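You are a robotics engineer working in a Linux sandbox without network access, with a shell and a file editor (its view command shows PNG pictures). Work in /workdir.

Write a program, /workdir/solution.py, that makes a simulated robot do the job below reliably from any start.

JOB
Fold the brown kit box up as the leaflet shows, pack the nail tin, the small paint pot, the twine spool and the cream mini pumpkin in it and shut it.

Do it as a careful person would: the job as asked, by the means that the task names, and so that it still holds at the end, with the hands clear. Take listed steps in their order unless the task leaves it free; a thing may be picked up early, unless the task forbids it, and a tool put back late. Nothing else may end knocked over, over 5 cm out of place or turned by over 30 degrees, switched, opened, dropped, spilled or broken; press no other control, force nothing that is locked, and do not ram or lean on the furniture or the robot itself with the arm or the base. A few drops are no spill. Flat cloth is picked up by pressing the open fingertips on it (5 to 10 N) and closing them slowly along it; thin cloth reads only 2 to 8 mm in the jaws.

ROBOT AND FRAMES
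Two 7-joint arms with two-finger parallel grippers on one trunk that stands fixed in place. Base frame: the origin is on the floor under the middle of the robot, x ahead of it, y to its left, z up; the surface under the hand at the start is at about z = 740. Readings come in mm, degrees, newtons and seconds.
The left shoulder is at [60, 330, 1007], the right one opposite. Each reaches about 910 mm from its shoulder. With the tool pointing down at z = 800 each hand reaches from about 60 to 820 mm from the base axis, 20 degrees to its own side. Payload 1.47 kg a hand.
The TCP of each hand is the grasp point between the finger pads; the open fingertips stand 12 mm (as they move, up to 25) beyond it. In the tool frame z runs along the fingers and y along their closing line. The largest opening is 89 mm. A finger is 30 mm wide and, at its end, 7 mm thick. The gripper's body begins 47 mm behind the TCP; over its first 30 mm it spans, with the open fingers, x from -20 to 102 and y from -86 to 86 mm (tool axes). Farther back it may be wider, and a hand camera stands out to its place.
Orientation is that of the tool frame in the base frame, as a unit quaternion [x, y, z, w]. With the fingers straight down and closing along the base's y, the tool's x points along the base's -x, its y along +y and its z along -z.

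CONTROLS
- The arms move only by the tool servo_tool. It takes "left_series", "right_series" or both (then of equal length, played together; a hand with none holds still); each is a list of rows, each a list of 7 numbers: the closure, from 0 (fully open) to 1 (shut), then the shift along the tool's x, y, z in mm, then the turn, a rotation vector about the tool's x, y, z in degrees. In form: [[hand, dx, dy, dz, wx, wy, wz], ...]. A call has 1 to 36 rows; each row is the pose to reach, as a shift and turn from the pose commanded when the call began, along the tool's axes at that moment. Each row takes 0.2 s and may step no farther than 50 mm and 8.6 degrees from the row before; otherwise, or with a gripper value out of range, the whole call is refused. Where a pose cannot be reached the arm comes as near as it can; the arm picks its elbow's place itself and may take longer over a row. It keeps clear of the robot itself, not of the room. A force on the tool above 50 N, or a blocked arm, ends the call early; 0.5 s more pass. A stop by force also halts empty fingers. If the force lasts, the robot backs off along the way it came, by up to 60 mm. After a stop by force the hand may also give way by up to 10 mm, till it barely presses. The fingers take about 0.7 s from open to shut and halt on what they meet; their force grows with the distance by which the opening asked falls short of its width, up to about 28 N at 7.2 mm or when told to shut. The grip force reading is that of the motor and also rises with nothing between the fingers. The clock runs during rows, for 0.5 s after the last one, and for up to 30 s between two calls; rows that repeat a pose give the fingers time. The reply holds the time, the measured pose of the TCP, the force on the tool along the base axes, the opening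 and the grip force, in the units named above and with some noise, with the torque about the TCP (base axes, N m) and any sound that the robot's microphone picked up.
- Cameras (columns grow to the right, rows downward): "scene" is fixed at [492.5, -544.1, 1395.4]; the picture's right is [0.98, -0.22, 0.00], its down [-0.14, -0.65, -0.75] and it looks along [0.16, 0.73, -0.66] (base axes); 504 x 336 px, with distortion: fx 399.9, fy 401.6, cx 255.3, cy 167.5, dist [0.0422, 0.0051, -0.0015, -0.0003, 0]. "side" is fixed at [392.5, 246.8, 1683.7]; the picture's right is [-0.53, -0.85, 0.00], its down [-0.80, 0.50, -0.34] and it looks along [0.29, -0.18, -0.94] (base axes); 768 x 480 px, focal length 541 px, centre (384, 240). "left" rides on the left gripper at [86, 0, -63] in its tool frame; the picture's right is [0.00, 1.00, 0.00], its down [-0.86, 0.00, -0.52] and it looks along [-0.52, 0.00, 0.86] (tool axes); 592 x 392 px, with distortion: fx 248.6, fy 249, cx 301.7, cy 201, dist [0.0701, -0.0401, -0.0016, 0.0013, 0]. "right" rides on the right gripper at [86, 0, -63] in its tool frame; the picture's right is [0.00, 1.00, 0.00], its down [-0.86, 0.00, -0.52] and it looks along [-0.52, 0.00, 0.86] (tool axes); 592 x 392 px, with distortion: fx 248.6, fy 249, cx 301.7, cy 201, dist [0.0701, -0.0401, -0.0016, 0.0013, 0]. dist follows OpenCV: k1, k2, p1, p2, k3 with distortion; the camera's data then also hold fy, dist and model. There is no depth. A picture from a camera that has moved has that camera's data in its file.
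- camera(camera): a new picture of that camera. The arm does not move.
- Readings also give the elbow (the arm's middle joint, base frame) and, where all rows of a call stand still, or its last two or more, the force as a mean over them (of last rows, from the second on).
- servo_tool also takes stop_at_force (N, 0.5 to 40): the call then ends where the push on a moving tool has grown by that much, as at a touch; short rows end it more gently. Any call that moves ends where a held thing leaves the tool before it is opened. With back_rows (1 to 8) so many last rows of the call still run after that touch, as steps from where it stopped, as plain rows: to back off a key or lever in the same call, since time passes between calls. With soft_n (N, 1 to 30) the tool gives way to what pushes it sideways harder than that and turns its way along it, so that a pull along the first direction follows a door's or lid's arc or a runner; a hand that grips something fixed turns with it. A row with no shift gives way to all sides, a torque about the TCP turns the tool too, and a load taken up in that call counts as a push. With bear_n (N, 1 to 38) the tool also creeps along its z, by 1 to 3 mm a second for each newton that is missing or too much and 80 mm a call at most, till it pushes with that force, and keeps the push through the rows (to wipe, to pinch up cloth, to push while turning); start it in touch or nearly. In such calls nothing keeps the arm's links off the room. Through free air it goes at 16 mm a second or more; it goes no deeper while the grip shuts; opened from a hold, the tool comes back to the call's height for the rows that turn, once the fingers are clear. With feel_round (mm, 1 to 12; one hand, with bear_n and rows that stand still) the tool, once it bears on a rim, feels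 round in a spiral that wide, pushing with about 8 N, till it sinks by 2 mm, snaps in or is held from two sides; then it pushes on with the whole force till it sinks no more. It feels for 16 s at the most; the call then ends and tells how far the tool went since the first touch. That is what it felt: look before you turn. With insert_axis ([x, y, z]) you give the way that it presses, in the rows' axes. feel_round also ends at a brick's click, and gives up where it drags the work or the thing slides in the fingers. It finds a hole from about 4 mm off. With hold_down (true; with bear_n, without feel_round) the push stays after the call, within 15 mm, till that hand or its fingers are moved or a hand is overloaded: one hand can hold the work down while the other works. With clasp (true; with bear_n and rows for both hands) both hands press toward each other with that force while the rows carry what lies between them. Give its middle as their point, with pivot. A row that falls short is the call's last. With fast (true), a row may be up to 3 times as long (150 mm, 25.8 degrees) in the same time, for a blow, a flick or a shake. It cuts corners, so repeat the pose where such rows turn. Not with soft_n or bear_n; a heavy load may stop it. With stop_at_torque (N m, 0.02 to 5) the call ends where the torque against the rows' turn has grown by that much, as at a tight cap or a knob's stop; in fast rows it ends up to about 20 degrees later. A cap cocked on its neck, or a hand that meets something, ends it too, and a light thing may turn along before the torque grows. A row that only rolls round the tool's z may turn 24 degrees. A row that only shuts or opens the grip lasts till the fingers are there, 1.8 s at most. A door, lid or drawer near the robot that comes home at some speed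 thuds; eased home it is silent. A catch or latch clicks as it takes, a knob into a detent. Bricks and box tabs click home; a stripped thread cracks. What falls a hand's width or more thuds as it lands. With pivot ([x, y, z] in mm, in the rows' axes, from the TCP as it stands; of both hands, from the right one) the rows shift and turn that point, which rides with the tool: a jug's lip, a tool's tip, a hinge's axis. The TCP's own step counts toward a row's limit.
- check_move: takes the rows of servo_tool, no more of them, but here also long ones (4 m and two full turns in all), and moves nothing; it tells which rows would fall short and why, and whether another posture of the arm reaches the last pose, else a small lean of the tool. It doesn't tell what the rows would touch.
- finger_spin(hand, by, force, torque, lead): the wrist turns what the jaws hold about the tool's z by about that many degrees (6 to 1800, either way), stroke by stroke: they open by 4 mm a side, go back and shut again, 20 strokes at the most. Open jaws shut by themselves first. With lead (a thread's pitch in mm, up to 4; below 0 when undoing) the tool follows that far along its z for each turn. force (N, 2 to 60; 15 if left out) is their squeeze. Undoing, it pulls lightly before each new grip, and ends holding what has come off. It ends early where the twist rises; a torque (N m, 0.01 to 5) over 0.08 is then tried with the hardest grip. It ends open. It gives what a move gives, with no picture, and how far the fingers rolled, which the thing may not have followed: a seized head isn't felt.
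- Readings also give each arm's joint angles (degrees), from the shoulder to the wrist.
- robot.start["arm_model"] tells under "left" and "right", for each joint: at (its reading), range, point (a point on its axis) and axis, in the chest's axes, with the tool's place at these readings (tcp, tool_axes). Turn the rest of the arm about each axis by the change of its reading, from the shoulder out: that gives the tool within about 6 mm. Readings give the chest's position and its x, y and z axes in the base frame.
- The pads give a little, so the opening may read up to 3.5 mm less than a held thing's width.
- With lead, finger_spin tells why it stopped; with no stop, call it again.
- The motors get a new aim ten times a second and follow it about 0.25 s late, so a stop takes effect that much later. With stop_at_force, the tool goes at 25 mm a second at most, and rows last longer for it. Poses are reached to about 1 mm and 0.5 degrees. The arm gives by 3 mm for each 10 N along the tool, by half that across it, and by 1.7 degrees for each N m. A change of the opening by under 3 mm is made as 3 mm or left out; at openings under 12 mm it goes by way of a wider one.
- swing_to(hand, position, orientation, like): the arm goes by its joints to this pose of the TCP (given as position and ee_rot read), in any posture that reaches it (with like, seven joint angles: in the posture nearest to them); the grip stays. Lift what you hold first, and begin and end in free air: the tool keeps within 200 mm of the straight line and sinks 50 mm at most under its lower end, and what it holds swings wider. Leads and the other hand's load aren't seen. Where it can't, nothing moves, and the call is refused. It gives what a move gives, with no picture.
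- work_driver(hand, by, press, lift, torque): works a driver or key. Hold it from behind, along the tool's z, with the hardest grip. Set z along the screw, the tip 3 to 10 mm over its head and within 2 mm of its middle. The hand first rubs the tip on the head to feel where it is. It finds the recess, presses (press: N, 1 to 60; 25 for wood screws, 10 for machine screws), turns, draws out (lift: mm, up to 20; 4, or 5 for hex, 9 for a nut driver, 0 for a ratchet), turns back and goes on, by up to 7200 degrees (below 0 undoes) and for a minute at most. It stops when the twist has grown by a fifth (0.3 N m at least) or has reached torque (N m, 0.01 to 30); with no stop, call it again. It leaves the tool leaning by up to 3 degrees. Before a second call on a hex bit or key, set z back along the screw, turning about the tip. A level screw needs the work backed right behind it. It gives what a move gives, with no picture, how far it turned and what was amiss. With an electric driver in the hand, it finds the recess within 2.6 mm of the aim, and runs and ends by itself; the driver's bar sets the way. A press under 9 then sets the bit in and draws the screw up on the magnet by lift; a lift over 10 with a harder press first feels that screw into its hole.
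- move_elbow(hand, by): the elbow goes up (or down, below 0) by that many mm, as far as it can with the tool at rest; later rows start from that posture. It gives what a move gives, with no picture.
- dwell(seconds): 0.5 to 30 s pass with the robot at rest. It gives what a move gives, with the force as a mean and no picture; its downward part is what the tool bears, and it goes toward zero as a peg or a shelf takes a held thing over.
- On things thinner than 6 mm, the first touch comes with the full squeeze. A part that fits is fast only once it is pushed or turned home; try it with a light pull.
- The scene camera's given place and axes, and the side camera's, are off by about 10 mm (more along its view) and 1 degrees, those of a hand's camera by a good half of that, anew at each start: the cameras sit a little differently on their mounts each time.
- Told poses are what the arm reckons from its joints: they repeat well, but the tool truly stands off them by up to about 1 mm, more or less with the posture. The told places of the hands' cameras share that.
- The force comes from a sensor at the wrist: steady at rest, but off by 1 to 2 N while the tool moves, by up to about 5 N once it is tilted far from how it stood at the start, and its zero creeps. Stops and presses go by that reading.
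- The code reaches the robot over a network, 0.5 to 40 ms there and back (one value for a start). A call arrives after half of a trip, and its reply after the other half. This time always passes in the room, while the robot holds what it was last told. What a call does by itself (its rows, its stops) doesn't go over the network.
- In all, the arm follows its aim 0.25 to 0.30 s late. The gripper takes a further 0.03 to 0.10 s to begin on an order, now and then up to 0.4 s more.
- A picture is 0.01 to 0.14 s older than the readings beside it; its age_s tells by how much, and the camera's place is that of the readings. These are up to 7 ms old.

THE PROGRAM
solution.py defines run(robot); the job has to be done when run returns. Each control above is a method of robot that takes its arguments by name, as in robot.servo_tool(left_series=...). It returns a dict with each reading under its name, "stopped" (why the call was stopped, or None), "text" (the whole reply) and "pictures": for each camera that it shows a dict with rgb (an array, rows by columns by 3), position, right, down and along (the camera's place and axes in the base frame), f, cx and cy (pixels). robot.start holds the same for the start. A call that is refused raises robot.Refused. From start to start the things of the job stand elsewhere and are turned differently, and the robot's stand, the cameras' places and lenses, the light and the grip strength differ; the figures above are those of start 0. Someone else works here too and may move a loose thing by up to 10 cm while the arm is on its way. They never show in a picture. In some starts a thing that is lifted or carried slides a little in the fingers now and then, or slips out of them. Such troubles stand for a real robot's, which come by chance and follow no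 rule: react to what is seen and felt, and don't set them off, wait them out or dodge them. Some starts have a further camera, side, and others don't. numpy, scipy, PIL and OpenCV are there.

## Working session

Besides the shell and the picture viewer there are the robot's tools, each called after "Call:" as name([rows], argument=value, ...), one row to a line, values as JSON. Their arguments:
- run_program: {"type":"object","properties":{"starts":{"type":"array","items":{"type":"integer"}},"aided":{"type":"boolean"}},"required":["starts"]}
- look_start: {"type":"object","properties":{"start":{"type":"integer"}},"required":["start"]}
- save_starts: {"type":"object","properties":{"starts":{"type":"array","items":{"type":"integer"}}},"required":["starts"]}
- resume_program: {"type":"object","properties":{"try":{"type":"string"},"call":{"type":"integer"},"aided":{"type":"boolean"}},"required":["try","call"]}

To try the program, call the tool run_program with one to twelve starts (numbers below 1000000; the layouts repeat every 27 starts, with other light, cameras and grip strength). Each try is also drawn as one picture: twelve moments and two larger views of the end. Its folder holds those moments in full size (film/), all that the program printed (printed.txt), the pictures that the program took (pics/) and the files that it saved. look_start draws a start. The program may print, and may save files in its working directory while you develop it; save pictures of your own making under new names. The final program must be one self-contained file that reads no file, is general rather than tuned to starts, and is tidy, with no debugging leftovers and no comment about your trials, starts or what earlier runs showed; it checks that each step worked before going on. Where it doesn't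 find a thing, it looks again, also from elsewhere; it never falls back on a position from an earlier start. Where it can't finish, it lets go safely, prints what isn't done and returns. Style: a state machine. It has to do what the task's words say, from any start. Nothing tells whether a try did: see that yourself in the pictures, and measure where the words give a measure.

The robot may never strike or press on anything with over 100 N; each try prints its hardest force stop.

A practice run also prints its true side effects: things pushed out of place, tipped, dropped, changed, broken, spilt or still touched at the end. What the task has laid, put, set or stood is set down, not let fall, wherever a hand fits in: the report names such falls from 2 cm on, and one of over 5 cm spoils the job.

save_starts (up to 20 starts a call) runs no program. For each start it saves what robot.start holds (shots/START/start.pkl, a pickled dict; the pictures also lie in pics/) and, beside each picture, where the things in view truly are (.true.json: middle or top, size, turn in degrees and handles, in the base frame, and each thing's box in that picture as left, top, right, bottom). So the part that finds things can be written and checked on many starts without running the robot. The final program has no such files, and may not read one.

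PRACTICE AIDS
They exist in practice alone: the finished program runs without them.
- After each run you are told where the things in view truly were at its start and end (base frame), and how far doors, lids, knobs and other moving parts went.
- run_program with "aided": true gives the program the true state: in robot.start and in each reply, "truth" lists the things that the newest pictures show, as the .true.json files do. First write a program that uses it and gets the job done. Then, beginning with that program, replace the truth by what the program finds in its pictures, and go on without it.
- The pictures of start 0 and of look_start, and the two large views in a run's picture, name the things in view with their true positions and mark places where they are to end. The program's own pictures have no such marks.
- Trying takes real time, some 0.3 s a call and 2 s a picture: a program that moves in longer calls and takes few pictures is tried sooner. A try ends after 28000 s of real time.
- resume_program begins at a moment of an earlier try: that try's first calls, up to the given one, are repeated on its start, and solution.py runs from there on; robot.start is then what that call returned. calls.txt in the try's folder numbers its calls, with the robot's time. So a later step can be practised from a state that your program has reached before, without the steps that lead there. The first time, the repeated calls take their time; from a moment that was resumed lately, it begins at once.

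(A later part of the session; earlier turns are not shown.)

```bash
cd /workdir; ls; wc -l dev/*.py; cat dev/mk.sh dev/final.sh; cat dev/a_base.py
```

```text
dev
pics
runs
shots
solution.py
start0
  243 dev/a_base.py
  292 dev/b_eyes.py
   70 dev/b_things.py
  795 dev/c_job.py
    6 dev/ds.py
    9 dev/ed.py
   23 dev/kin.py
  113 dev/lib0.py
   23 dev/off.py
    8 dev/state.py
   19 dev/tools.py
    8 dev/v.py
  105 dev/z_dev.py
 1714 total
#!/bin/bash
# usage: dev/mk.sh < test run
cd /workdir; cat dev/a_base.py $(ls dev/b_*.py 2>/dev/null) dev/c_job.py dev/z_dev.py > solution.py; cat >> solution.py; python3 -c "import ast;ast.parse(open('/workdir/solution.py').read())"
#!/bin/bash
cd /workdir; cat dev/a_base.py dev/b_eyes.py dev/b_things.py dev/c_job.py | grep -v '#dev$' > ${1:-solution.py}; python3 -m py_compile ${1:-solution.py}
import re
from collections import Counter, namedtuple
from contextlib import suppress
from functools import partial

import cv2
import numpy as np
from scipy.optimize import least_squares, linear_sum_assignment
from scipy.spatial.transform import Rotation

TABLE = 740.0
HANDS = ("left", "right")
U, V, Z = np.eye(3)
OPEN, WRIST, REACH = 88.9, 247.0, 690.0
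SHOULDERS = {"left": np.array([60.0, 330.0]), "right": np.array([60.0, -330.0])}


class Trouble(Exception):
    """A step did not work."""


def require(condition, complaint):
    if not condition:
        raise Trouble(complaint)


# ---------------------------------------------------------------- geometry

def sind(degrees):
    return np.sin(np.radians(degrees))


def cosd(degrees):
    return np.cos(np.radians(degrees))


def unit(vector):
    vector = np.asarray(vector, float)
    return vector / np.linalg.norm(vector)


def turn(axis, degrees):
    return Rotation.from_rotvec(unit(axis) * np.radians(degrees)).as_matrix()


def bearing_of(vector):
    return np.degrees(np.arctan2(vector[1], vector[0]))


def leaning(toward, degrees):
    """The fingers' direction when the hand's top leans toward a level direction."""
    return -Z * cosd(degrees) - unit(toward) * sind(degrees)


def steps(first, last, most):
    return np.linspace(first, last, int(np.ceil(abs(last - first) / most)) + 1)


def fingertip(width):
    """How far the fingertips stand beyond the TCP at this opening."""
    return np.sqrt(55.0 ** 2 - (width / 2 - 9) ** 2) - 29.9


class Pose:
    """A TCP pose in the base frame, with the jaws' opening."""

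    def __init__(self, position, axes, width):
        self.position, self.axes, self.width = np.array(position, float), np.array(axes, float), width

    def shifted(self, by):
        return Pose(self.position + by, self.axes, self.width)

    def back(self, distance):
        """Drawn back along the fingers."""
        return self.shifted(-distance * self.axes[:, 2])

    def opened(self, width):
        return Pose(self.position, self.axes, width)

    def height(self):
        """How high the fingertips are over the table."""
        return self.position[2] + self.axes[2, 2] * fingertip(self.width) - TABLE

    def spin(self, other):
        return Rotation.from_matrix(self.axes.T @ other.axes).as_rotvec(degrees=True)

    def toward(self, other, part):
        return Pose(self.position + part * (other.position - self.position),
                    self.axes @ Rotation.from_rotvec(part * self.spin(other), degrees=True).as_matrix(),
                    self.width + part * (other.width - self.width))

    def longest_step(self, goal, done, pace):
        """The share of the way to a goal that the next row may cover."""
        distance, rise = np.linalg.norm(goal.position - self.position), goal.height() - self.height()
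        if rise < distance / 2:
            pace = min(pace, np.interp(self.height() + done * rise, [75, 130], [13, 45]))
        return 1 / max(distance / pace, np.linalg.norm(self.spin(goal)) / 7.5, 1)


class Frame:
    """Axes on the table. For the box: u across it, v toward its lid, z up. It may be mirrored."""

    def __init__(self, x, y, heading, mirror=1):
        self.origin, self.heading, self.mirror = np.array([x, y, TABLE]), heading, mirror
        self.axes = turn(Z, heading) @ np.diag([1.0, mirror, 1.0])

    def to_base(self, points):
        return self.origin + np.asarray(points, float) @ self.axes.T

    def moved(self, by, heading=0.0):
        return Frame(*self.to_base(by)[:2], self.heading + heading, self.mirror)

    def from_base(self, points):
        return (np.asarray(points, float) - self.origin) @ self.axes

    def pose(self, point, along, camera, width=0.0, finger=None):
        """Puts the fingertips' middle at a point, or the pad's end of the finger on the side `finger`."""
        z = unit(self.axes @ along)
        x = self.axes @ camera
        x = unit(x - z * (x @ z))
        y = np.cross(z, x)
        position = self.to_base(point) - z * fingertip(width)
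        if finger is not None:
            position -= y * np.sign(y @ (self.axes @ finger)) * width / 2
        return Pose(position, np.column_stack([x, y, z]), width)


# ---------------------------------------------------------------- the arms

class Arms:
    """Moves the hands through poses and keeps the newest readings."""

    def __init__(self, robot):
        self.robot, self.reading = robot, robot.start
        self.aim = {hand: self.measured(hand) for hand in HANDS}
        self.carrying, self.bearing, self.clicks = None, None, 0

    def measured(self, hand):
        axes = Rotation.from_quat(self.reading[hand + "_ee_rot"]).as_matrix()
        return Pose(self.reading[hand + "_position"], axes, self.width(hand))

    def width(self, hand):
        return float(np.clip(self.reading[hand + "_gripper_width"], 0, OPEN))

    def force(self, hand):
        return np.array(self.reading[hand + "_force"], float)

    def _rows(self, paths, pace):
        """Splits paths of equal length into rows that go in step. Near the table the hands go gently."""
        rows = {hand: [] for hand in paths}
        last = {hand: self.aim[hand] for hand in paths}
        for goals in zip(*paths.values()):
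            goals, done = dict(zip(paths, goals)), 0.0
            parts = []
            while done < 1 - 1e-6:
                done += min(last[hand].longest_step(goal, done, pace) for hand, goal in goals.items())
                parts.append(done)
            for hand, goal in goals.items():
                rows[hand] += [last[hand].toward(goal, part / done) for part in parts]
            last = goals
        return rows

    def _row(self, hand, pose):
        start = self.aim[hand]
        closure = np.clip(1 - pose.width / OPEN, 0, 1)
        return [float(value) for value in (closure, *((pose.position - start.position) @ start.axes), *start.spin(pose))]

    def move_both(self, paths, pace=45.0, **options):
        """Plays the paths; `pace` is the longest step of a row. Tells why it stopped, or None."""
        rows = self._rows(paths, pace)
        while any(rows.values()):
            series = {hand: [self._row(hand, pose) for pose in poses[:36]] for hand, poses in rows.items()}
            spun = np.max([np.linalg.norm(np.array(part)[:, 4:], axis=1) for part in series.values()], axis=0)
            count = int(np.argmax(spun > 90)) if spun.max() > 90 else len(spun)
            self.reading = self.robot.servo_tool(
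                **{hand + "_series": part[:count] for hand, part in series.items()}, **options)
            self.clicks += sum(line.count("click") for line in self.reading["text"].splitlines() if "heard" in line)
            stopped, before = self.reading["stopped"], dict(self.aim)
            if not stopped:
                self.aim.update({hand: poses[count - 1] for hand, poses in rows.items()})
                if any(float(miss) > 10 for miss in re.findall(r"short by ([\d.]+) mm", self.reading["text"])):
                    self.aim.update({hand: self.measured(hand).opened(self.aim[hand].width) for hand in rows})
                    raise Trouble("a pose is out of reach")
                rows = {hand: poses[count:] for hand, poses in rows.items()}
                continue
            for hand in rows if "as was asked" in stopped else HANDS:
                self.aim[hand] = self.measured(hand).opened(self.aim[hand].width)
            if "as was asked" in stopped:
                return stopped
            if "left the tool" not in stopped or self.carrying:
                raise Trouble(stopped)
            row = int(re.search(r"row (\d+)", stopped).group(1)) - 1
            left = len(next(iter(rows.values()))) - row
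            rows = self._rows({hand: rows[hand][row:] if hand in rows else [before[hand]] * left for hand in HANDS}, pace)
        return None

    def move(self, hand, *poses, **options):
        return self.move_both({hand: list(poses)}, **options)

    def jaws(self, hand, width):
        return self.move(hand, self.aim[hand].opened(width))

    def bear(self, hand, force):
        """Presses straight down with this force and keeps pressing while the other hand works."""
        down = (-Z @ self.aim[hand].axes).tolist()
        self.move(hand, *[self.aim[hand]] * 7, bear_n=force, insert_axis=down, hold_down=True)
        self.bearing = hand

    def ease(self):
        """Ends such a press."""
        hand, self.bearing = self.bearing, None
        self.move(hand, self.aim[hand].shifted(12 * Z), self.aim[hand].shifted(40 * Z))
        self.aim[hand] = self.measured(hand).opened(self.aim[hand].width)

    def wait(self, seconds):
        self.reading = self.robot.dwell(seconds=seconds)

    def posture(self, hand, pose):
        """Joint angles of a relaxed, elbow-up posture for a pose."""
        side = 1 if hand == "left" else -1
        wrist = pose.position - WRIST * pose.axes[:, 2]
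        ahead, inward = wrist[0] - 60, 330 - side * wrist[1]
        bearing = bearing_of((ahead, inward))
        camera = bearing_of((pose.axes[0, 0], -side * pose.axes[1, 0]))
        reach = np.hypot(ahead, inward)
        shoulder = np.interp(reach, [300, 600, 700], [-8, 38, 60])
        elbow = np.interp(reach, [300, 600, 700], [163, 95, 55])
        return [bearing, shoulder, 0.0, elbow, 0.0, 180 - shoulder - elbow, (bearing - camera + 180) % 360 - 180]

    def twisted(self, hand):
        """Whether the wrist has flipped over on its way."""
        joints = self.reading[hand + "_joint angles"]
        return abs(joints[4]) > 95 or joints[5] < 0

    def swing(self, hand, pose):
        orientation = Rotation.from_matrix(pose.axes).as_quat()
        try:
            self.reading = self.robot.swing_to(hand=hand, position=pose.position.tolist(), orientation=orientation.tolist(),
                                               like=[float(angle) for angle in self.posture(hand, pose)])
        except self.robot.Refused:
            self.move(hand, pose.opened(self.aim[hand].width))
        else:
            self.aim[hand] = self.measured(hand).opened(self.aim[hand].width)
```

```bash
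cd /workdir; cat dev/b_eyes.py
```

```text
# ---------------------------------------------------------------- the box's shape

SIDE_HINGE, END_HINGE, EAR_HINGE, CARD, WALL = 86.5, 81.5, 78.3, 3.0, 48.0


def both_halves(half):
    return half + [(-u, v) for u, v in half[::-1]]


def cut_blank():
    """The flat blank's panels: name -> (parent, a point on the crease, the way out from it, outline)."""
    panels = {
        "bottom": (None, (0, 0), (0, 1), both_halves([(86.5, -81.5), (86.5, 81.5)])),
        "front wall": ("bottom", (0, -81.5), (0, -1), both_halves([(87, -81.5), (87, -129.5)])),
        "wall top": ("front wall", (0, -129.5), (0, -1), both_halves([(87, -129.5), (87, -136.2)])),
        "inner wall": ("wall top", (0, -136.2), (0, -1), both_halves(
            [(83.5, -136.2), (80.5, -182), (64, -182), (62, -185), (32, -185), (30, -182)])),
        "back wall": ("bottom", (0, 81.5), (0, 1), both_halves([(85, 81.5), (85, 129.7)])),
        "lid": ("back wall", (0, 129.7), (0, 1), both_halves([(82, 129.7), (82, 282.8)])),
        "flap": ("lid", (0, 282.8), (0, 1), both_halves([(75.5, 282.8), (65.5, 323)])),
    }
    for name, sign in (("near", -1), ("far", 1)):
        def sided(outline):
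            return [(sign * u, v) for u, v in outline]

        panels[name + " side"] = ("bottom", (sign * 86.5, 0), (sign, 0),
                                  sided([(86.5, -78.3), (135, -78.3), (135, 78.3), (86.5, 78.3)]))
        for end, out, tip in (("front", -1, 138.3), ("back", 1, 133)):
            ear = [(89.5, 78.3), (132, 78.3), (132, tip - 16), (122, tip), (93, tip), (89.5, tip - 4)]
            panels[f"{name} {end} ear"] = (name + " side", (0, out * 78.3), (0, out),
                                           sided([(u, out * v) for u, v in ear]))
        panels[name + " wing"] = ("lid", (sign * 82, 0), (sign, 0), sided(
            [(82, 137), (92, 141), (101, 147), (111, 162), (122, 181), (122, 263), (82, 276)]))
    return panels


PANELS = cut_blank()


def rim_points(outline, spacing=5.0):
    """Points along an outline, halfway through the card, and the outline's direction at each."""
    points, directions = [], []
    corners = np.column_stack([outline, np.full(len(outline), CARD / 2)])
    for first, last in zip(corners, np.roll(corners, -1, axis=0)):
        count = max(int(np.linalg.norm(last - first) / spacing), 1)
        for part in (np.arange(count) + 0.5) / count:
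            points.append(first + part * (last - first))
            directions.append(unit(last - first))
    return np.array(points), np.array(directions)


RIMS = {name: rim_points(panel[3]) for name, panel in PANELS.items()}


def fold_up(frame, angles):
    """Where the panels are at these angles: name -> (matrix, shift), from the flat blank to the base frame."""
    placed = {None: (frame.axes, frame.origin)}
    for name, (parent, crease, out, _) in PANELS.items():
        matrix, shift = placed[parent]
        fold, pivot = turn((out[1], -out[0], 0), angles.get(name, 0)), np.array([*crease, CARD / 2])
        placed[name] = (matrix @ fold, shift + matrix @ (pivot - fold @ pivot))
    del placed[None]
    return placed


# ---------------------------------------------------------------- pictures

class View:
    """A picture, where it was taken from, and how its camera sits wrong on its mount."""

    def __init__(self, camera, picture, error, balance):
        self.camera, self.error = camera, error
        self.position = np.array(picture["position"], float)
        self.axes = np.column_stack([picture[axis] for axis in ("right", "down", "along")])
        self.focal = np.array([picture["f"], picture.get("fy", picture["f"])])
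        self.centre = np.array([picture["cx"], picture["cy"]])
        self.distortion = np.array(picture.get("dist", np.zeros(5)), float)
        self.rgb = cv2.GaussianBlur(picture["rgb"].astype(np.float32), (0, 0), 0.7) * np.float32(balance)

    def place(self, error=None):
        error = self.error if error is None else error
        return self.position + self.axes @ error[:3], self.axes @ Rotation.from_rotvec(error[3:], degrees=True).as_matrix()

    def project(self, points, error=None):
        position, axes = self.place(error)
        local = (np.asarray(points, float) - position) @ axes
        x, y = np.moveaxis(np.clip(local[..., :2] / np.maximum(local[..., 2:], 1), -1.7, 1.7), -1, 0)
        k1, k2, p1, p2, k3 = self.distortion
        r = np.minimum(x * x + y * y, 2.4)
        gain = 1 + r * (k1 + r * (k2 + r * k3))
        bent = [x * gain + 2 * p1 * x * y + p2 * (r + 2 * x * x), y * gain + p1 * (r + 2 * y * y) + 2 * p2 * x * y]
        return np.stack(bent, axis=-1) * self.focal + self.centre

    def on_level(self, pixels, height):
        """The points at this height over the table that these pixels show."""
        position, axes = self.place()
        flat = cv2.undistortPoints(((pixels - self.centre) / self.focal).reshape(-1, 1, 2), np.eye(3), self.distortion)
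        rays = np.column_stack([flat.reshape(-1, 2), np.ones(len(pixels))]) @ axes.T
        return position + rays * (TABLE + height - position[2]) / np.minimum(rays[:, 2:], -0.01)

    def shows(self, pixels, margin=3):
        return np.all((pixels > margin) & (pixels < np.array(self.rgb.shape[1::-1]) - 1 - margin), axis=-1)

    def colours(self, pixels):
        return cv2.remap(self.rgb, pixels.astype(np.float32), None, cv2.INTER_LINEAR)

    def silhouette(self, placed):
        mask = np.zeros(self.rgb.shape[:2], np.uint8)
        for name, (matrix, shift) in placed.items():
            for face in (-CARD / 2, CARD / 2):
                pixels = self.project((RIMS[name][0] + face * Z) @ matrix.T + shift)
                cv2.fillPoly(mask, [np.round(8 * pixels).astype(np.int32)], 1, shift=3)
        return mask


def greenness(rgb):
    return (rgb[..., 1] - rgb[..., 0]) / (rgb[..., 1] + 10)


def warmth(rgb):
    return (rgb[..., 0] - rgb[..., 2]) / (rgb[..., 1] + 10)


def is_table(rgb):
    return (greenness(rgb) > 0.05) & (rgb[..., 1] > 45) & (warmth(rgb) < 0.14)


def is_card(rgb):
    return (warmth(rgb) > 0.17) & (greenness(rgb) < 0.05) & (rgb[..., 0] > 70)


def table_grid(step, height=0.0, near=330, far=1000, right=-520, left=640):
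    x, y = np.meshgrid(np.arange(near, far, step), np.arange(right, left, step), indexing="ij")
    return np.stack([x, y, np.full(x.shape, TABLE + height)], axis=-1).astype(float)


class Eyes:
    """Takes pictures and fits the box's model to them."""

    def __init__(self, robot):
        self.robot = robot
        self.cameras = list(robot.start["pictures"])
        self.errors = {camera: np.zeros(6) for camera in self.cameras}
        self.balance = {}
        self.edge = None

    def view(self, camera, picture=None):
        picture = picture or self.robot.camera(camera=camera)["pictures"][camera]
        if camera not in self.balance:
            raw = View(camera, picture, self.errors[camera], 1)
            pixels = raw.project(table_grid(12, 0, 460, 860, -230, 370))
            rgb = raw.colours(pixels)[raw.shows(pixels)]
            rgb = rgb[(rgb[:, 1] > 60) & (rgb[:, 1] < 245) & (rgb[:, 1] > 1.03 * rgb[:, 2])]
            if len(rgb) < 150:
                return raw
            table = np.median(rgb[greenness(rgb) > np.percentile(greenness(rgb), 80) - 0.03], axis=0)
            self.balance[camera] = np.array([0.89, 1, 0.87]) * table[1] / table
        return View(camera, picture, self.errors[camera], self.balance[camera])

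    def rough_box(self, views, angles, mirrors=(1, -1), step=4):
        """Slides the box's shape over a map of the table. The result is good to a centimetre or two."""
        grid = table_grid(step, CARD, 150, 1050, -600, 750)
        green, card = np.zeros((2, *grid.shape[:2]), np.float32)
        for view in views:
            rgb = view.colours(view.project(grid))
            green, card = green + is_table(rgb), card + is_card(rgb)
        evidence = (card - green) / np.maximum(card + green, 1)
        evidence[grid[..., 0] < 400] = 0
        best, half = (-np.inf,), 352 // step
        for heading in range(-60, 61, 4):
            for mirror in mirrors:
                shape = np.zeros((2 * half + 1,) * 2, np.uint8)
                for name, (matrix, shift) in fold_up(Frame(0, 0, heading, mirror), angles).items():
                    corners = (RIMS[name][0] @ matrix.T + shift)[:, 1::-1]
                    cv2.fillPoly(shape, [np.round(corners / step + half).astype(np.int32)], 1)
                ring = cv2.dilate(shape, np.ones((11, 11), np.uint8)) - shape
                weights = np.float32(shape / shape.sum() - ring / ring.sum())
                score = cv2.filter2D(evidence, -1, weights, borderType=cv2.BORDER_CONSTANT)
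                peak = np.unravel_index(score.argmax(), score.shape)
                if score[peak] > best[0]:
                    best = (score[peak], Frame(*grid[peak][:2], heading, mirror))
        self.score = best[0]  #dev
        return best[1] if best[0] > 0.6 else None

    def outline(self, view, placed, reach):
        """Looks for the card's outline near where the model puts it, up to `reach` mm away.

        Gives a list of (panel, points on the flat blank, outward normals, pixels found, mm per pixel), and how
        many points were looked for on each panel.
        """
        mask, matches, sought = view.silhouette(placed), [], {}
        for name, (matrix, shift) in placed.items():
            flat, directions = RIMS[name]
            points = flat @ matrix.T + shift
            pixels = view.project(points)
            along = view.project(points + directions @ matrix.T) - pixels
            normals = along[:, ::-1] * [1, -1] / (np.linalg.norm(along, axis=1, keepdims=True) + 1e-9)
            scale = (points - view.position) @ view.axes[:, 2] / view.focal[0]

            def covered(distance):
                spots = pixels + normals * (distance * (1.5 + 2.5 / scale))[:, None]
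                return cv2.remap(mask, spots[None].astype(np.float32), None, cv2.INTER_NEAREST)[0] > 0

            ahead, behind = covered(1), covered(-1)
            keep = (ahead != behind) & ~np.where(ahead, covered(-2.2), covered(2.2)) & view.shows(pixels, 6) & (scale > 0.2)
            normals = normals * np.where(ahead, -1, 1)[:, None]
            face = np.sign(np.sum((view.project(points + matrix[:, 2]) - pixels) * normals, axis=1))
            flat = flat + CARD / 2 * face[:, None] * Z
            flat, normals, scale = flat[keep], normals[keep], scale[keep]
            if not keep.any():
                continue
            pixels = view.project(flat @ matrix.T + shift)
            span = int(2 * max(reach / np.median(scale), 2.5)) + 5
            offsets = np.arange(-span, span + 1) / 2
            rgb = view.colours(pixels[:, None] + offsets[:, None] * normals[:, None])
            over_floor = view.on_level(pixels + 3 * normals, 0)[:, :1] < (self.edge.origin[0] if self.edge else 0)
            tan = rgb[..., 0] - rgb[..., 2] + 0.5 * over_floor * rgb[..., 0]
            drop = tan[:, :-4] - tan[:, 4:]
            valid = is_card(rgb[:, :-8]) & (rgb[:, 8:, 1] > 45) & (over_floor | is_table(rgb[:, 8:]))
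            merit = drop[:, 2:-2] * valid * np.exp(-(offsets[4:-4] / span * 2) ** 2 / 2)
            rows, peak = np.arange(len(flat)), merit.argmax(axis=1) + 2
            before, at, after = (drop[rows, peak + shift] for shift in (-1, 0, 1))
            found = offsets[peak + 2] + np.clip((before - after) / np.minimum(before - 2 * at + after, -1e-3), -1, 1) / 4
            good = merit.max(axis=1) > 12
            sought[name] = len(flat)
            matches.append((name, flat[good], normals[good], (pixels + found[:, None] * normals)[good], scale[good]))
        return matches, sought

    def fit(self, views, frame, angles, creases=(), calibrate=(), reaches=(14, 7, 4)):
        """Moves the box, the named creases and the named cameras' mounts till the model's outline meets the pictures.

        Gives the frame, the angles, and for each view the share of the outline that was met.
        """
        def unpack(x):
            moved = Frame(*(frame.origin[:2] + x[:2]), frame.heading + x[2], frame.mirror)
            folded = {**angles, **{name: angles.get(name, 0) + by for name, by in zip(creases, x[3:])}}
            return moved, folded, dict(zip(calibrate, x[3 + len(creases):].reshape(-1, 6)))

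        def misses(x):
            moved, folded, errors = unpack(x)
            placed, gaps = fold_up(moved, folded), []
            for view, (matches, _) in zip(views, outlines):
                points = [flat @ placed[name][0].T + placed[name][1] for name, flat, *_ in matches]
                normals, pixels = (np.concatenate([match[k] for match in matches] + [np.zeros((0, 2))]) for k in (2, 3))
                seen = view.project(np.concatenate(points + [np.zeros((0, 3))]), errors.get(view.camera))
                gaps.append(np.sum((seen - pixels) * normals, axis=1))
            return gaps

        x = np.concatenate([np.zeros(3 + len(creases)), *[self.errors[camera] for camera in calibrate]])
        slack = np.array([60, 60, 20] + [40] * len(creases) + [6, 6, 8, 0.7, 0.7, 0.7] * len(calibrate))
        for reach in reaches:
            outlines = [self.outline(view, fold_up(*unpack(x)[:2]), reach) for view in views]
            x = least_squares(lambda x: np.concatenate([*misses(x), x / slack]), x, loss="cauchy",
                              f_scale=max(reach / 6, 0.7), x_scale=slack, max_nfev=12, diff_step=None).x
            for camera, error in unpack(x)[2].items():
                self.errors[camera][:] = error
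        met = [np.sum(np.abs(gaps) < 1.3) / max(sum(sought.values()), 1) for gaps, (_, sought) in zip(misses(x), outlines)]
        return *unpack(x)[:2], met

    def support(self, views, frame, angles):
        """How well the pictures bear out the model: outline points that are met count for it, the others against."""
        outlines = [self.outline(view, fold_up(frame, angles), 4) for view in views]
        return sum(sum(len(match[1]) for match in matches) - 0.3 * sum(sought.values()) for matches, sought in outlines)

    def likeliest(self, views, frame, angles, crease, others):
        """A crease's expected angle, unless the pictures clearly speak for one of the others."""
        supports = {angle: self.support(views, frame, {**angles, crease: angle}) for angle in others}
        supports[angles.get(crease, 0)] = self.support(views, frame, angles) + 25
        return max(supports, key=supports.get)

    def find_edge(self, views):
        """The table's near edge, as a frame on it with its first axis pointing in over the table."""
        points = []
        for view in views:
            grid = table_grid(1, 0, 340, 500, -220, 380)[:, ::6]
            pixels = view.project(grid)
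            rgb, shown = view.colours(pixels), view.shows(pixels)
            green = cv2.blur(greenness(rgb), (1, 3))
            rise = (green[6:] - green[:-6]) * (is_table(rgb[6:]) & ~is_card(rgb[:-6]) | is_table(rgb[6:]) & (rgb[:-6, :, 1] < 0.85 * rgb[6:, :, 1]))
            rise *= shown[6:] & shown[:-6] & (rgb[:-6, :, 1] > 45)
            for column in np.flatnonzero(rise.max(axis=0) > 0.08):
                peak = rise[:, column].argmax()
                near = slice(max(peak - 4, 0), peak + 5)
                weights = np.maximum(rise[near, column] - rise[peak, column] / 2, 0)
                points.append(np.average(grid[3:-3][near, column, :2], axis=0, weights=weights))
        if len(points) < 30:
            return None
        x, y = np.array(points).T
        start = x[np.argmax((np.abs(x - x[:, None]) < 4).sum(axis=1))]
        at, slope = least_squares(lambda line: line[0] + line[1] * y - x, [start, 0], loss="cauchy").x
        return Frame(at, 0, -np.degrees(np.arctan(slope)))
```

```bash
cd /workdir; cat dev/b_things.py; cat dev/z_dev.py
```

```text
# ---------------------------------------------------------------- the things to pack

THINGS = {  # radius, height of the rim that shows from above
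    "nail tin": (24.5, 26.0),
    "small paint pot": (20.0, 35.0),
    "twine spool": (22.5, 34.0),
    "cream mini pumpkin": (22.5, 21.0),
}
CELL = 1.5


def ramp(value, none, full):
    return np.clip((value - none) / (full - none), 0, 1)


def round_mean(image, inner, outer, pattern=np.ones_like):
    """The mean of a map over a ring about each cell; `pattern` weighs it by the direction."""
    reach = int(outer / CELL) + 1
    x, y = np.mgrid[-reach:reach + 1, -reach:reach + 1] * CELL
    ring = ramp(np.hypot(x, y), inner - CELL, inner) * ramp(np.hypot(x, y), outer + CELL, outer)
    return cv2.filter2D(np.float32(image), -1, np.float32(ring * pattern(np.arctan2(y, x)) / ring.sum()))


def apart(grid, places):
    """The cells that lie clear of things standing at these places."""
    return np.all([np.linalg.norm(grid[..., :2] - place, axis=-1) > 32 for place in places], axis=0)


def likeness(view, name, grid, in_box):
    """For each cell of a grid on the table: how much the picture looks like this thing standing there."""
    radius, height = THINGS[name]
    pixels = view.project(grid + height * Z)
    rgb = view.colours(pixels)
    dx, dy = np.gradient(np.dstack([np.log(rgb[..., 1] + 15), 4 * greenness(rgb), warmth(rgb)]), axis=(0, 1))
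    strongest = cv2.dilate((dx * dx + dy * dy).sum(axis=2), np.ones((3, 3), np.uint8)) + 0.0006
    score = (round_mean((dx * dx - dy * dy).sum(axis=2) / strongest, radius, radius, lambda a: np.cos(2 * a))
             + round_mean(2 * (dx * dy).sum(axis=2) / strongest, radius, radius, lambda a: np.sin(2 * a)))
    score *= ramp(round_mean(view.shows(pixels) & (rgb[..., 0] > 55), 0, radius), 0.75, 0.9)
    ground = is_table(rgb) | (rgb.min(axis=2) > 235) | in_box
    score *= ramp(round_mean(ground, radius + 8, radius + 18), 0.15, 0.4)
    warm = round_mean(warmth(rgb), 9, radius - 5)
    if name == "twine spool":
        return score * ramp(warm, 0.22, 0.32) * ramp(warm, 1.1, 0.9)
    top = warmth(view.colours(view.project(grid + 31 * Z)))
    stem = ramp(cv2.dilate(round_mean(top, 0, 2.5), np.ones((5, 5), np.uint8)) - round_mean(top, 8, 13), 0.08, 0.2)
    pale = ramp(warm, 0.3, 0.2) * ramp(round_mean(is_table(rgb) & (rgb[..., 1] < 190), 0, radius - 4), 0.6, 0.3)
    return score * pale * (0.3 + stem if name == "cream mini pumpkin" else 1 - 0.7 * stem)


def find_things(views, names, grid, box, taken=(), least=0.45):
    """The places (x, y) of the named things that these pictures show on the table or in the box."""
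    in_box = np.all(np.abs(box.from_base(grid)[..., :2]) < 110, axis=-1)
    maps = np.array([np.max([likeness(view, name, grid, in_box) for view in views], axis=0) for name in names])
    maps *= apart(grid, taken)
    best, spots = maps.max(axis=0), []
    while best.max() > least and len(spots) < 8:
        distance = np.linalg.norm(grid - grid[np.unravel_index(best.argmax(), best.shape)], axis=-1)
        spots.append(distance < 9)
        best[distance < 36] = 0
    scores = np.array([[scored[spot].max() for spot in spots] for scored in maps]).reshape(len(names), -1)
    found = {}
    for row, column in zip(*linear_sum_assignment(scores, maximize=True)):
        if scores[row, column] > least:
            weights = np.maximum(maps[row] - 0.8 * scores[row, column], 0)[spots[column]]
            found[names[row]] = np.average(grid[spots[column]][:, :2], axis=0, weights=weights)
            DBG[names[row]]=scores[row,column]  #dev
    return found
DBG={}  #dev

# ---------------------------------------------------------------- dev harness
import pickle, sys
np.set_printoptions(precision=1, suppress=True, linewidth=200)
SHORT={'near side':'sN','far side':'sF','near front ear':'feN','far front ear':'feF','near back ear':'beN','far back ear':'beF','front wall':'front','wall top':'top','inner wall':'inner','back wall':'back','lid':'lid','near wing':'wN','far wing':'wF','flap':'flap'}
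_print=print
def print(*a,**k):
    with open('log.txt','a') as f: _print(*a,file=f)
class Spy:
    """robot proxy: keeps the truth and the pictures"""
    def __init__(s,robot): s.r=robot; s.start=robot.start; s.Refused=robot.Refused; s.th={}; s.pics=[]; s.t=0; s.n=0; s.take(robot.start); s.dev=None
    def take(s,rep):
        s.t=rep.get('time',s.t); t=rep.get('truth')
        if t:
            if isinstance(t,dict): t=t.get('things',t)
            for x in t: s.th[x['name'].replace('brown kit box','').strip() or 'box']=dict(x,seen=s.t)
        for c,p in (rep.get('pictures') or {}).items(): s.pics.append((c,p))
    def __getattr__(s,name):
        def call(**kw):
            s.n+=1
            try: rep=getattr(s.r,name)(**kw)
            except s.Refused as e: print('!! refused',name,str(e)[:200]); raise
            s.take(rep)
            ex=[l[:200] for l in rep['text'].split('\n') if name!='camera' and not l.startswith(('left_','right_','time','chest')) and 'joints allow' not in l and 'stops so far' not in l and 'as was asked' not in l]
            f=sys._getframe(1)
            while f.f_code.co_name in ('move_both','move','jaws','wait','swing','travel','pinch'): f=f.f_back
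            if ex: print(f'!! {s.t:.0f} {f.f_code.co_name}:{f.f_lineno}',' / '.join(ex))
            if name!='camera' and s.dev and s.dev.job.box:
                s.dev.job.arms.reading=rep
                open('moves.txt','a').write(f'{s.n} {f.f_code.co_name}:{f.f_lineno} {name[:5]} '+s.dev.state()+'\n')
            return rep
        return call
class Dev:
    def __init__(s,job,truth=False):
        s.job=job; s.spy=job.robot; s.spy.dev=s; job.dev=s; s.k=0; s.use=truth; s.prior=None; s.aided=bool(s.spy.th); s.snaps=True
        for h in HANDS:
            if job.arms.aim[h].width<2.5: job.arms.aim[h].width=0.
    def true(s):
        th=s.spy.th; b=th['box']; yaw=b['yaw']; m=1 if cosd(yaw)>0 else -1
        f=Frame(b['centre'][0],b['centre'][1],(yaw if m>0 else yaw%360-180),m); ang={}; fresh=[]
        for n,x in th.items():
            if 'now' in x:
                n=n.replace('lid wing','wing').replace('lid flap','flap').replace('left','near' if m>0 else 'far').replace('right','far' if m>0 else 'near')
                if n in SHORT:
                    ang[n]=x['now']
                    if x['seen']>s.spy.t-.3: fresh.append(n)
        return f,ang,fresh
    def line(s):
        f,ang,fresh=s.true(); B=s.job.box
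        return f"d{B.from_base(f.origin)[:2]} {f.heading-B.heading:.1f} t{s.spy.th['box'].get('tilt','')} "+' '.join(f"{SHORT[n]}={ang[n]:.0f}" for n in SHORT if n in fresh and abs(ang[n])>.5)
    def angles(s,tag,*cams):
        if not (s.aided and s.snaps): return
        for c in cams or ('side' if 'side' in s.job.eyes.cameras else 'scene',): s.spy.camera(camera=c)
        print(f'  {s.spy.t:.0f}s #{s.spy.n} {tag}:',s.line())
    def before(s,creases): s.prior=(vars(s.job.box).copy(),dict(s.job.angles),creases)
    def compare(s,tag,met):
        j=s.job; s.k+=1
        cr=s.prior[2] if s.prior else ()
        print(f'{s.spy.t:.0f}s #{s.spy.n} {tag}{s.k} {j.box.origin[:2]} {j.box.heading:.1f} met{np.round(np.array(met)*100).astype(int)}',' '.join(f'{SHORT[n]}={j.angles[n]:.0f}' for n in cr),'| '+s.line() if s.aided else '', f'edge {j.eyes.edge.origin[0]:.1f} {j.eyes.edge.heading:.2f}' if tag=='survey' else '')
        T=s.true() if s.aided else None
        pickle.dump(dict(tag=tag,call=s.spy.n,pics=s.spy.pics[-(8 if tag=='survey' else 2+len(j.fixed_cameras)):],prior=s.prior,errors=j.eyes.errors,balance=j.eyes.balance,edge=vars(j.eyes.edge),box=vars(j.box),angles=j.angles,fixed=j.fixed_cameras,things=j.things,packed=j.packed,true=T and (vars(T[0]),T[1]),th=s.spy.th),open(f'look{s.k:02d}.pkl','wb'))
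        if s.use and s.aided and tag!='survey':
            f,ang,_=T
            if np.linalg.norm(f.origin-j.box.origin)>3 or abs(f.heading-j.box.heading)>1.5: j.box=f; print('  (truth used)')
            for n in cr:
                if n in ang and abs(ang[n]-j.angles[n])>4: j.angles[n]=ang[n]
    FIRST='survey'; STOP=(); STATE=None; TRUTH=False; HOOK=None; SNAPS=True
    @classmethod
    def wrap(c,robot):
        j=Job(Spy(robot)); d=c(j,truth=c.TRUTH); d.snaps=c.SNAPS
        if c.STATE: d.restore(c.STATE)
        if c.HOOK: c.HOOK(j)
        return j,c.FIRST
    def next(s,state):
        if state in s.STOP: return 'done'
        return state
    def note(s,t): print(f'  {s.spy.t:.0f}s #{s.spy.n} {t}')
    def things(s,views=None):
        j=s.job; s.k+=1
        s.note('things '+' '.join(f"{n[-5:]}{p.round()}:{DBG[n]:.2f}"+(f" e{np.linalg.norm(p-s.spy.th[n]['centre'][:2]):.1f}" if n in s.spy.th else '') for n,p in j.things.items()))
        if views: pickle.dump(dict(pics=s.spy.pics[-4:],errors=j.eyes.errors,balance=j.eyes.balance,box=vars(j.box),th=s.spy.th,found=j.things,packed=j.packed),open(f'find{s.k:02d}.pkl','wb'))
    def aimed(s,n,place,seen):
        t=s.spy.th.get(n); j=s.job; s.k+=1
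        if n not in seen or np.linalg.norm(seen[n]-place)>3.5 or DBG[n]<.4 or (t and np.linalg.norm(seen[n]-t['centre'][:2])>3.5):
            s.note(f"aim {n} was {place} seen {seen.get(n)} {DBG[n]:.2f} true {t and t['centre']}")
            pickle.dump(dict(pics=s.spy.pics[-1:],errors=j.eyes.errors,balance=j.eyes.balance,box=vars(j.box),th=s.spy.th,place=place,name=n),open(f'aim{s.k:02d}.pkl','wb'))
    def packed(s,n):
        j=s.job
        if s.aided and s.snaps: s.spy.camera(camera=j.grasp.hand)
        t=s.spy.th.get(n); s.note(f"packed {j.grasp} "+(f"off {j.box.from_base(t['centre'])[:2]-j.box.from_base((*j.packed[n],0))[:2]} z{t['foot_top_z']} t{t['tilt']}" if t else ''))
    def probe(s,tag):
        j=s.job; e=j.eyes; vs=[e.view(c) for c in (*HANDS,*j.fixed_cameras)]; s.k+=1
        b,a,met=e.fit(vs,j.box,j.angles,('lid',))
        s.note(f"probe {tag} {j.box.from_base(b.origin)[:2]} {b.heading-j.box.heading:.1f} lid={a['lid']:.0f} met{np.round(np.array(met)*100).astype(int)} "+(s.line() if s.aided else ''))
        T=s.true() if s.aided else None
        pickle.dump(dict(tag=tag,pics=s.spy.pics[-len(vs):],errors=e.errors,balance=e.balance,edge=vars(e.edge),box=vars(j.box),angles=j.angles,true=T and (vars(T[0]),T[1])),open(f'probe{s.k:02d}.pkl','wb'))
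    def state(s):
        a=s.job.arms; B=s.job.box; o=f"{a.reading['time']:.1f}"
        for n,h in (('F',s.job.front_hand),('L',s.job.lid_hand)):
            m=a.measured(h); o+=f" |{n} {B.from_base(m.position+m.axes[:,2]*fingertip(m.width))} F{a.force(h)@B.axes} w{m.width:.1f} q{np.array(a.reading[h+'_joint angles']).round().astype(int)}"
        return o
    def restore(s,path):
        d=pickle.loads(path); j=s.job
        def fr(v): return Frame(*v['origin'][:2],v['heading'],v['mirror'])
        j.box=fr(d['box']); j.angles=d['angles']; j.eyes.errors=d['errors']; j.eyes.balance=d['balance']; j.eyes.edge=fr(d['edge']); j.fixed_cameras=d['fixed']; j.eyes.cameras=list(d['errors']); j.things=d.get('things') or {}; j.packed=d.get('packed') or {}
```

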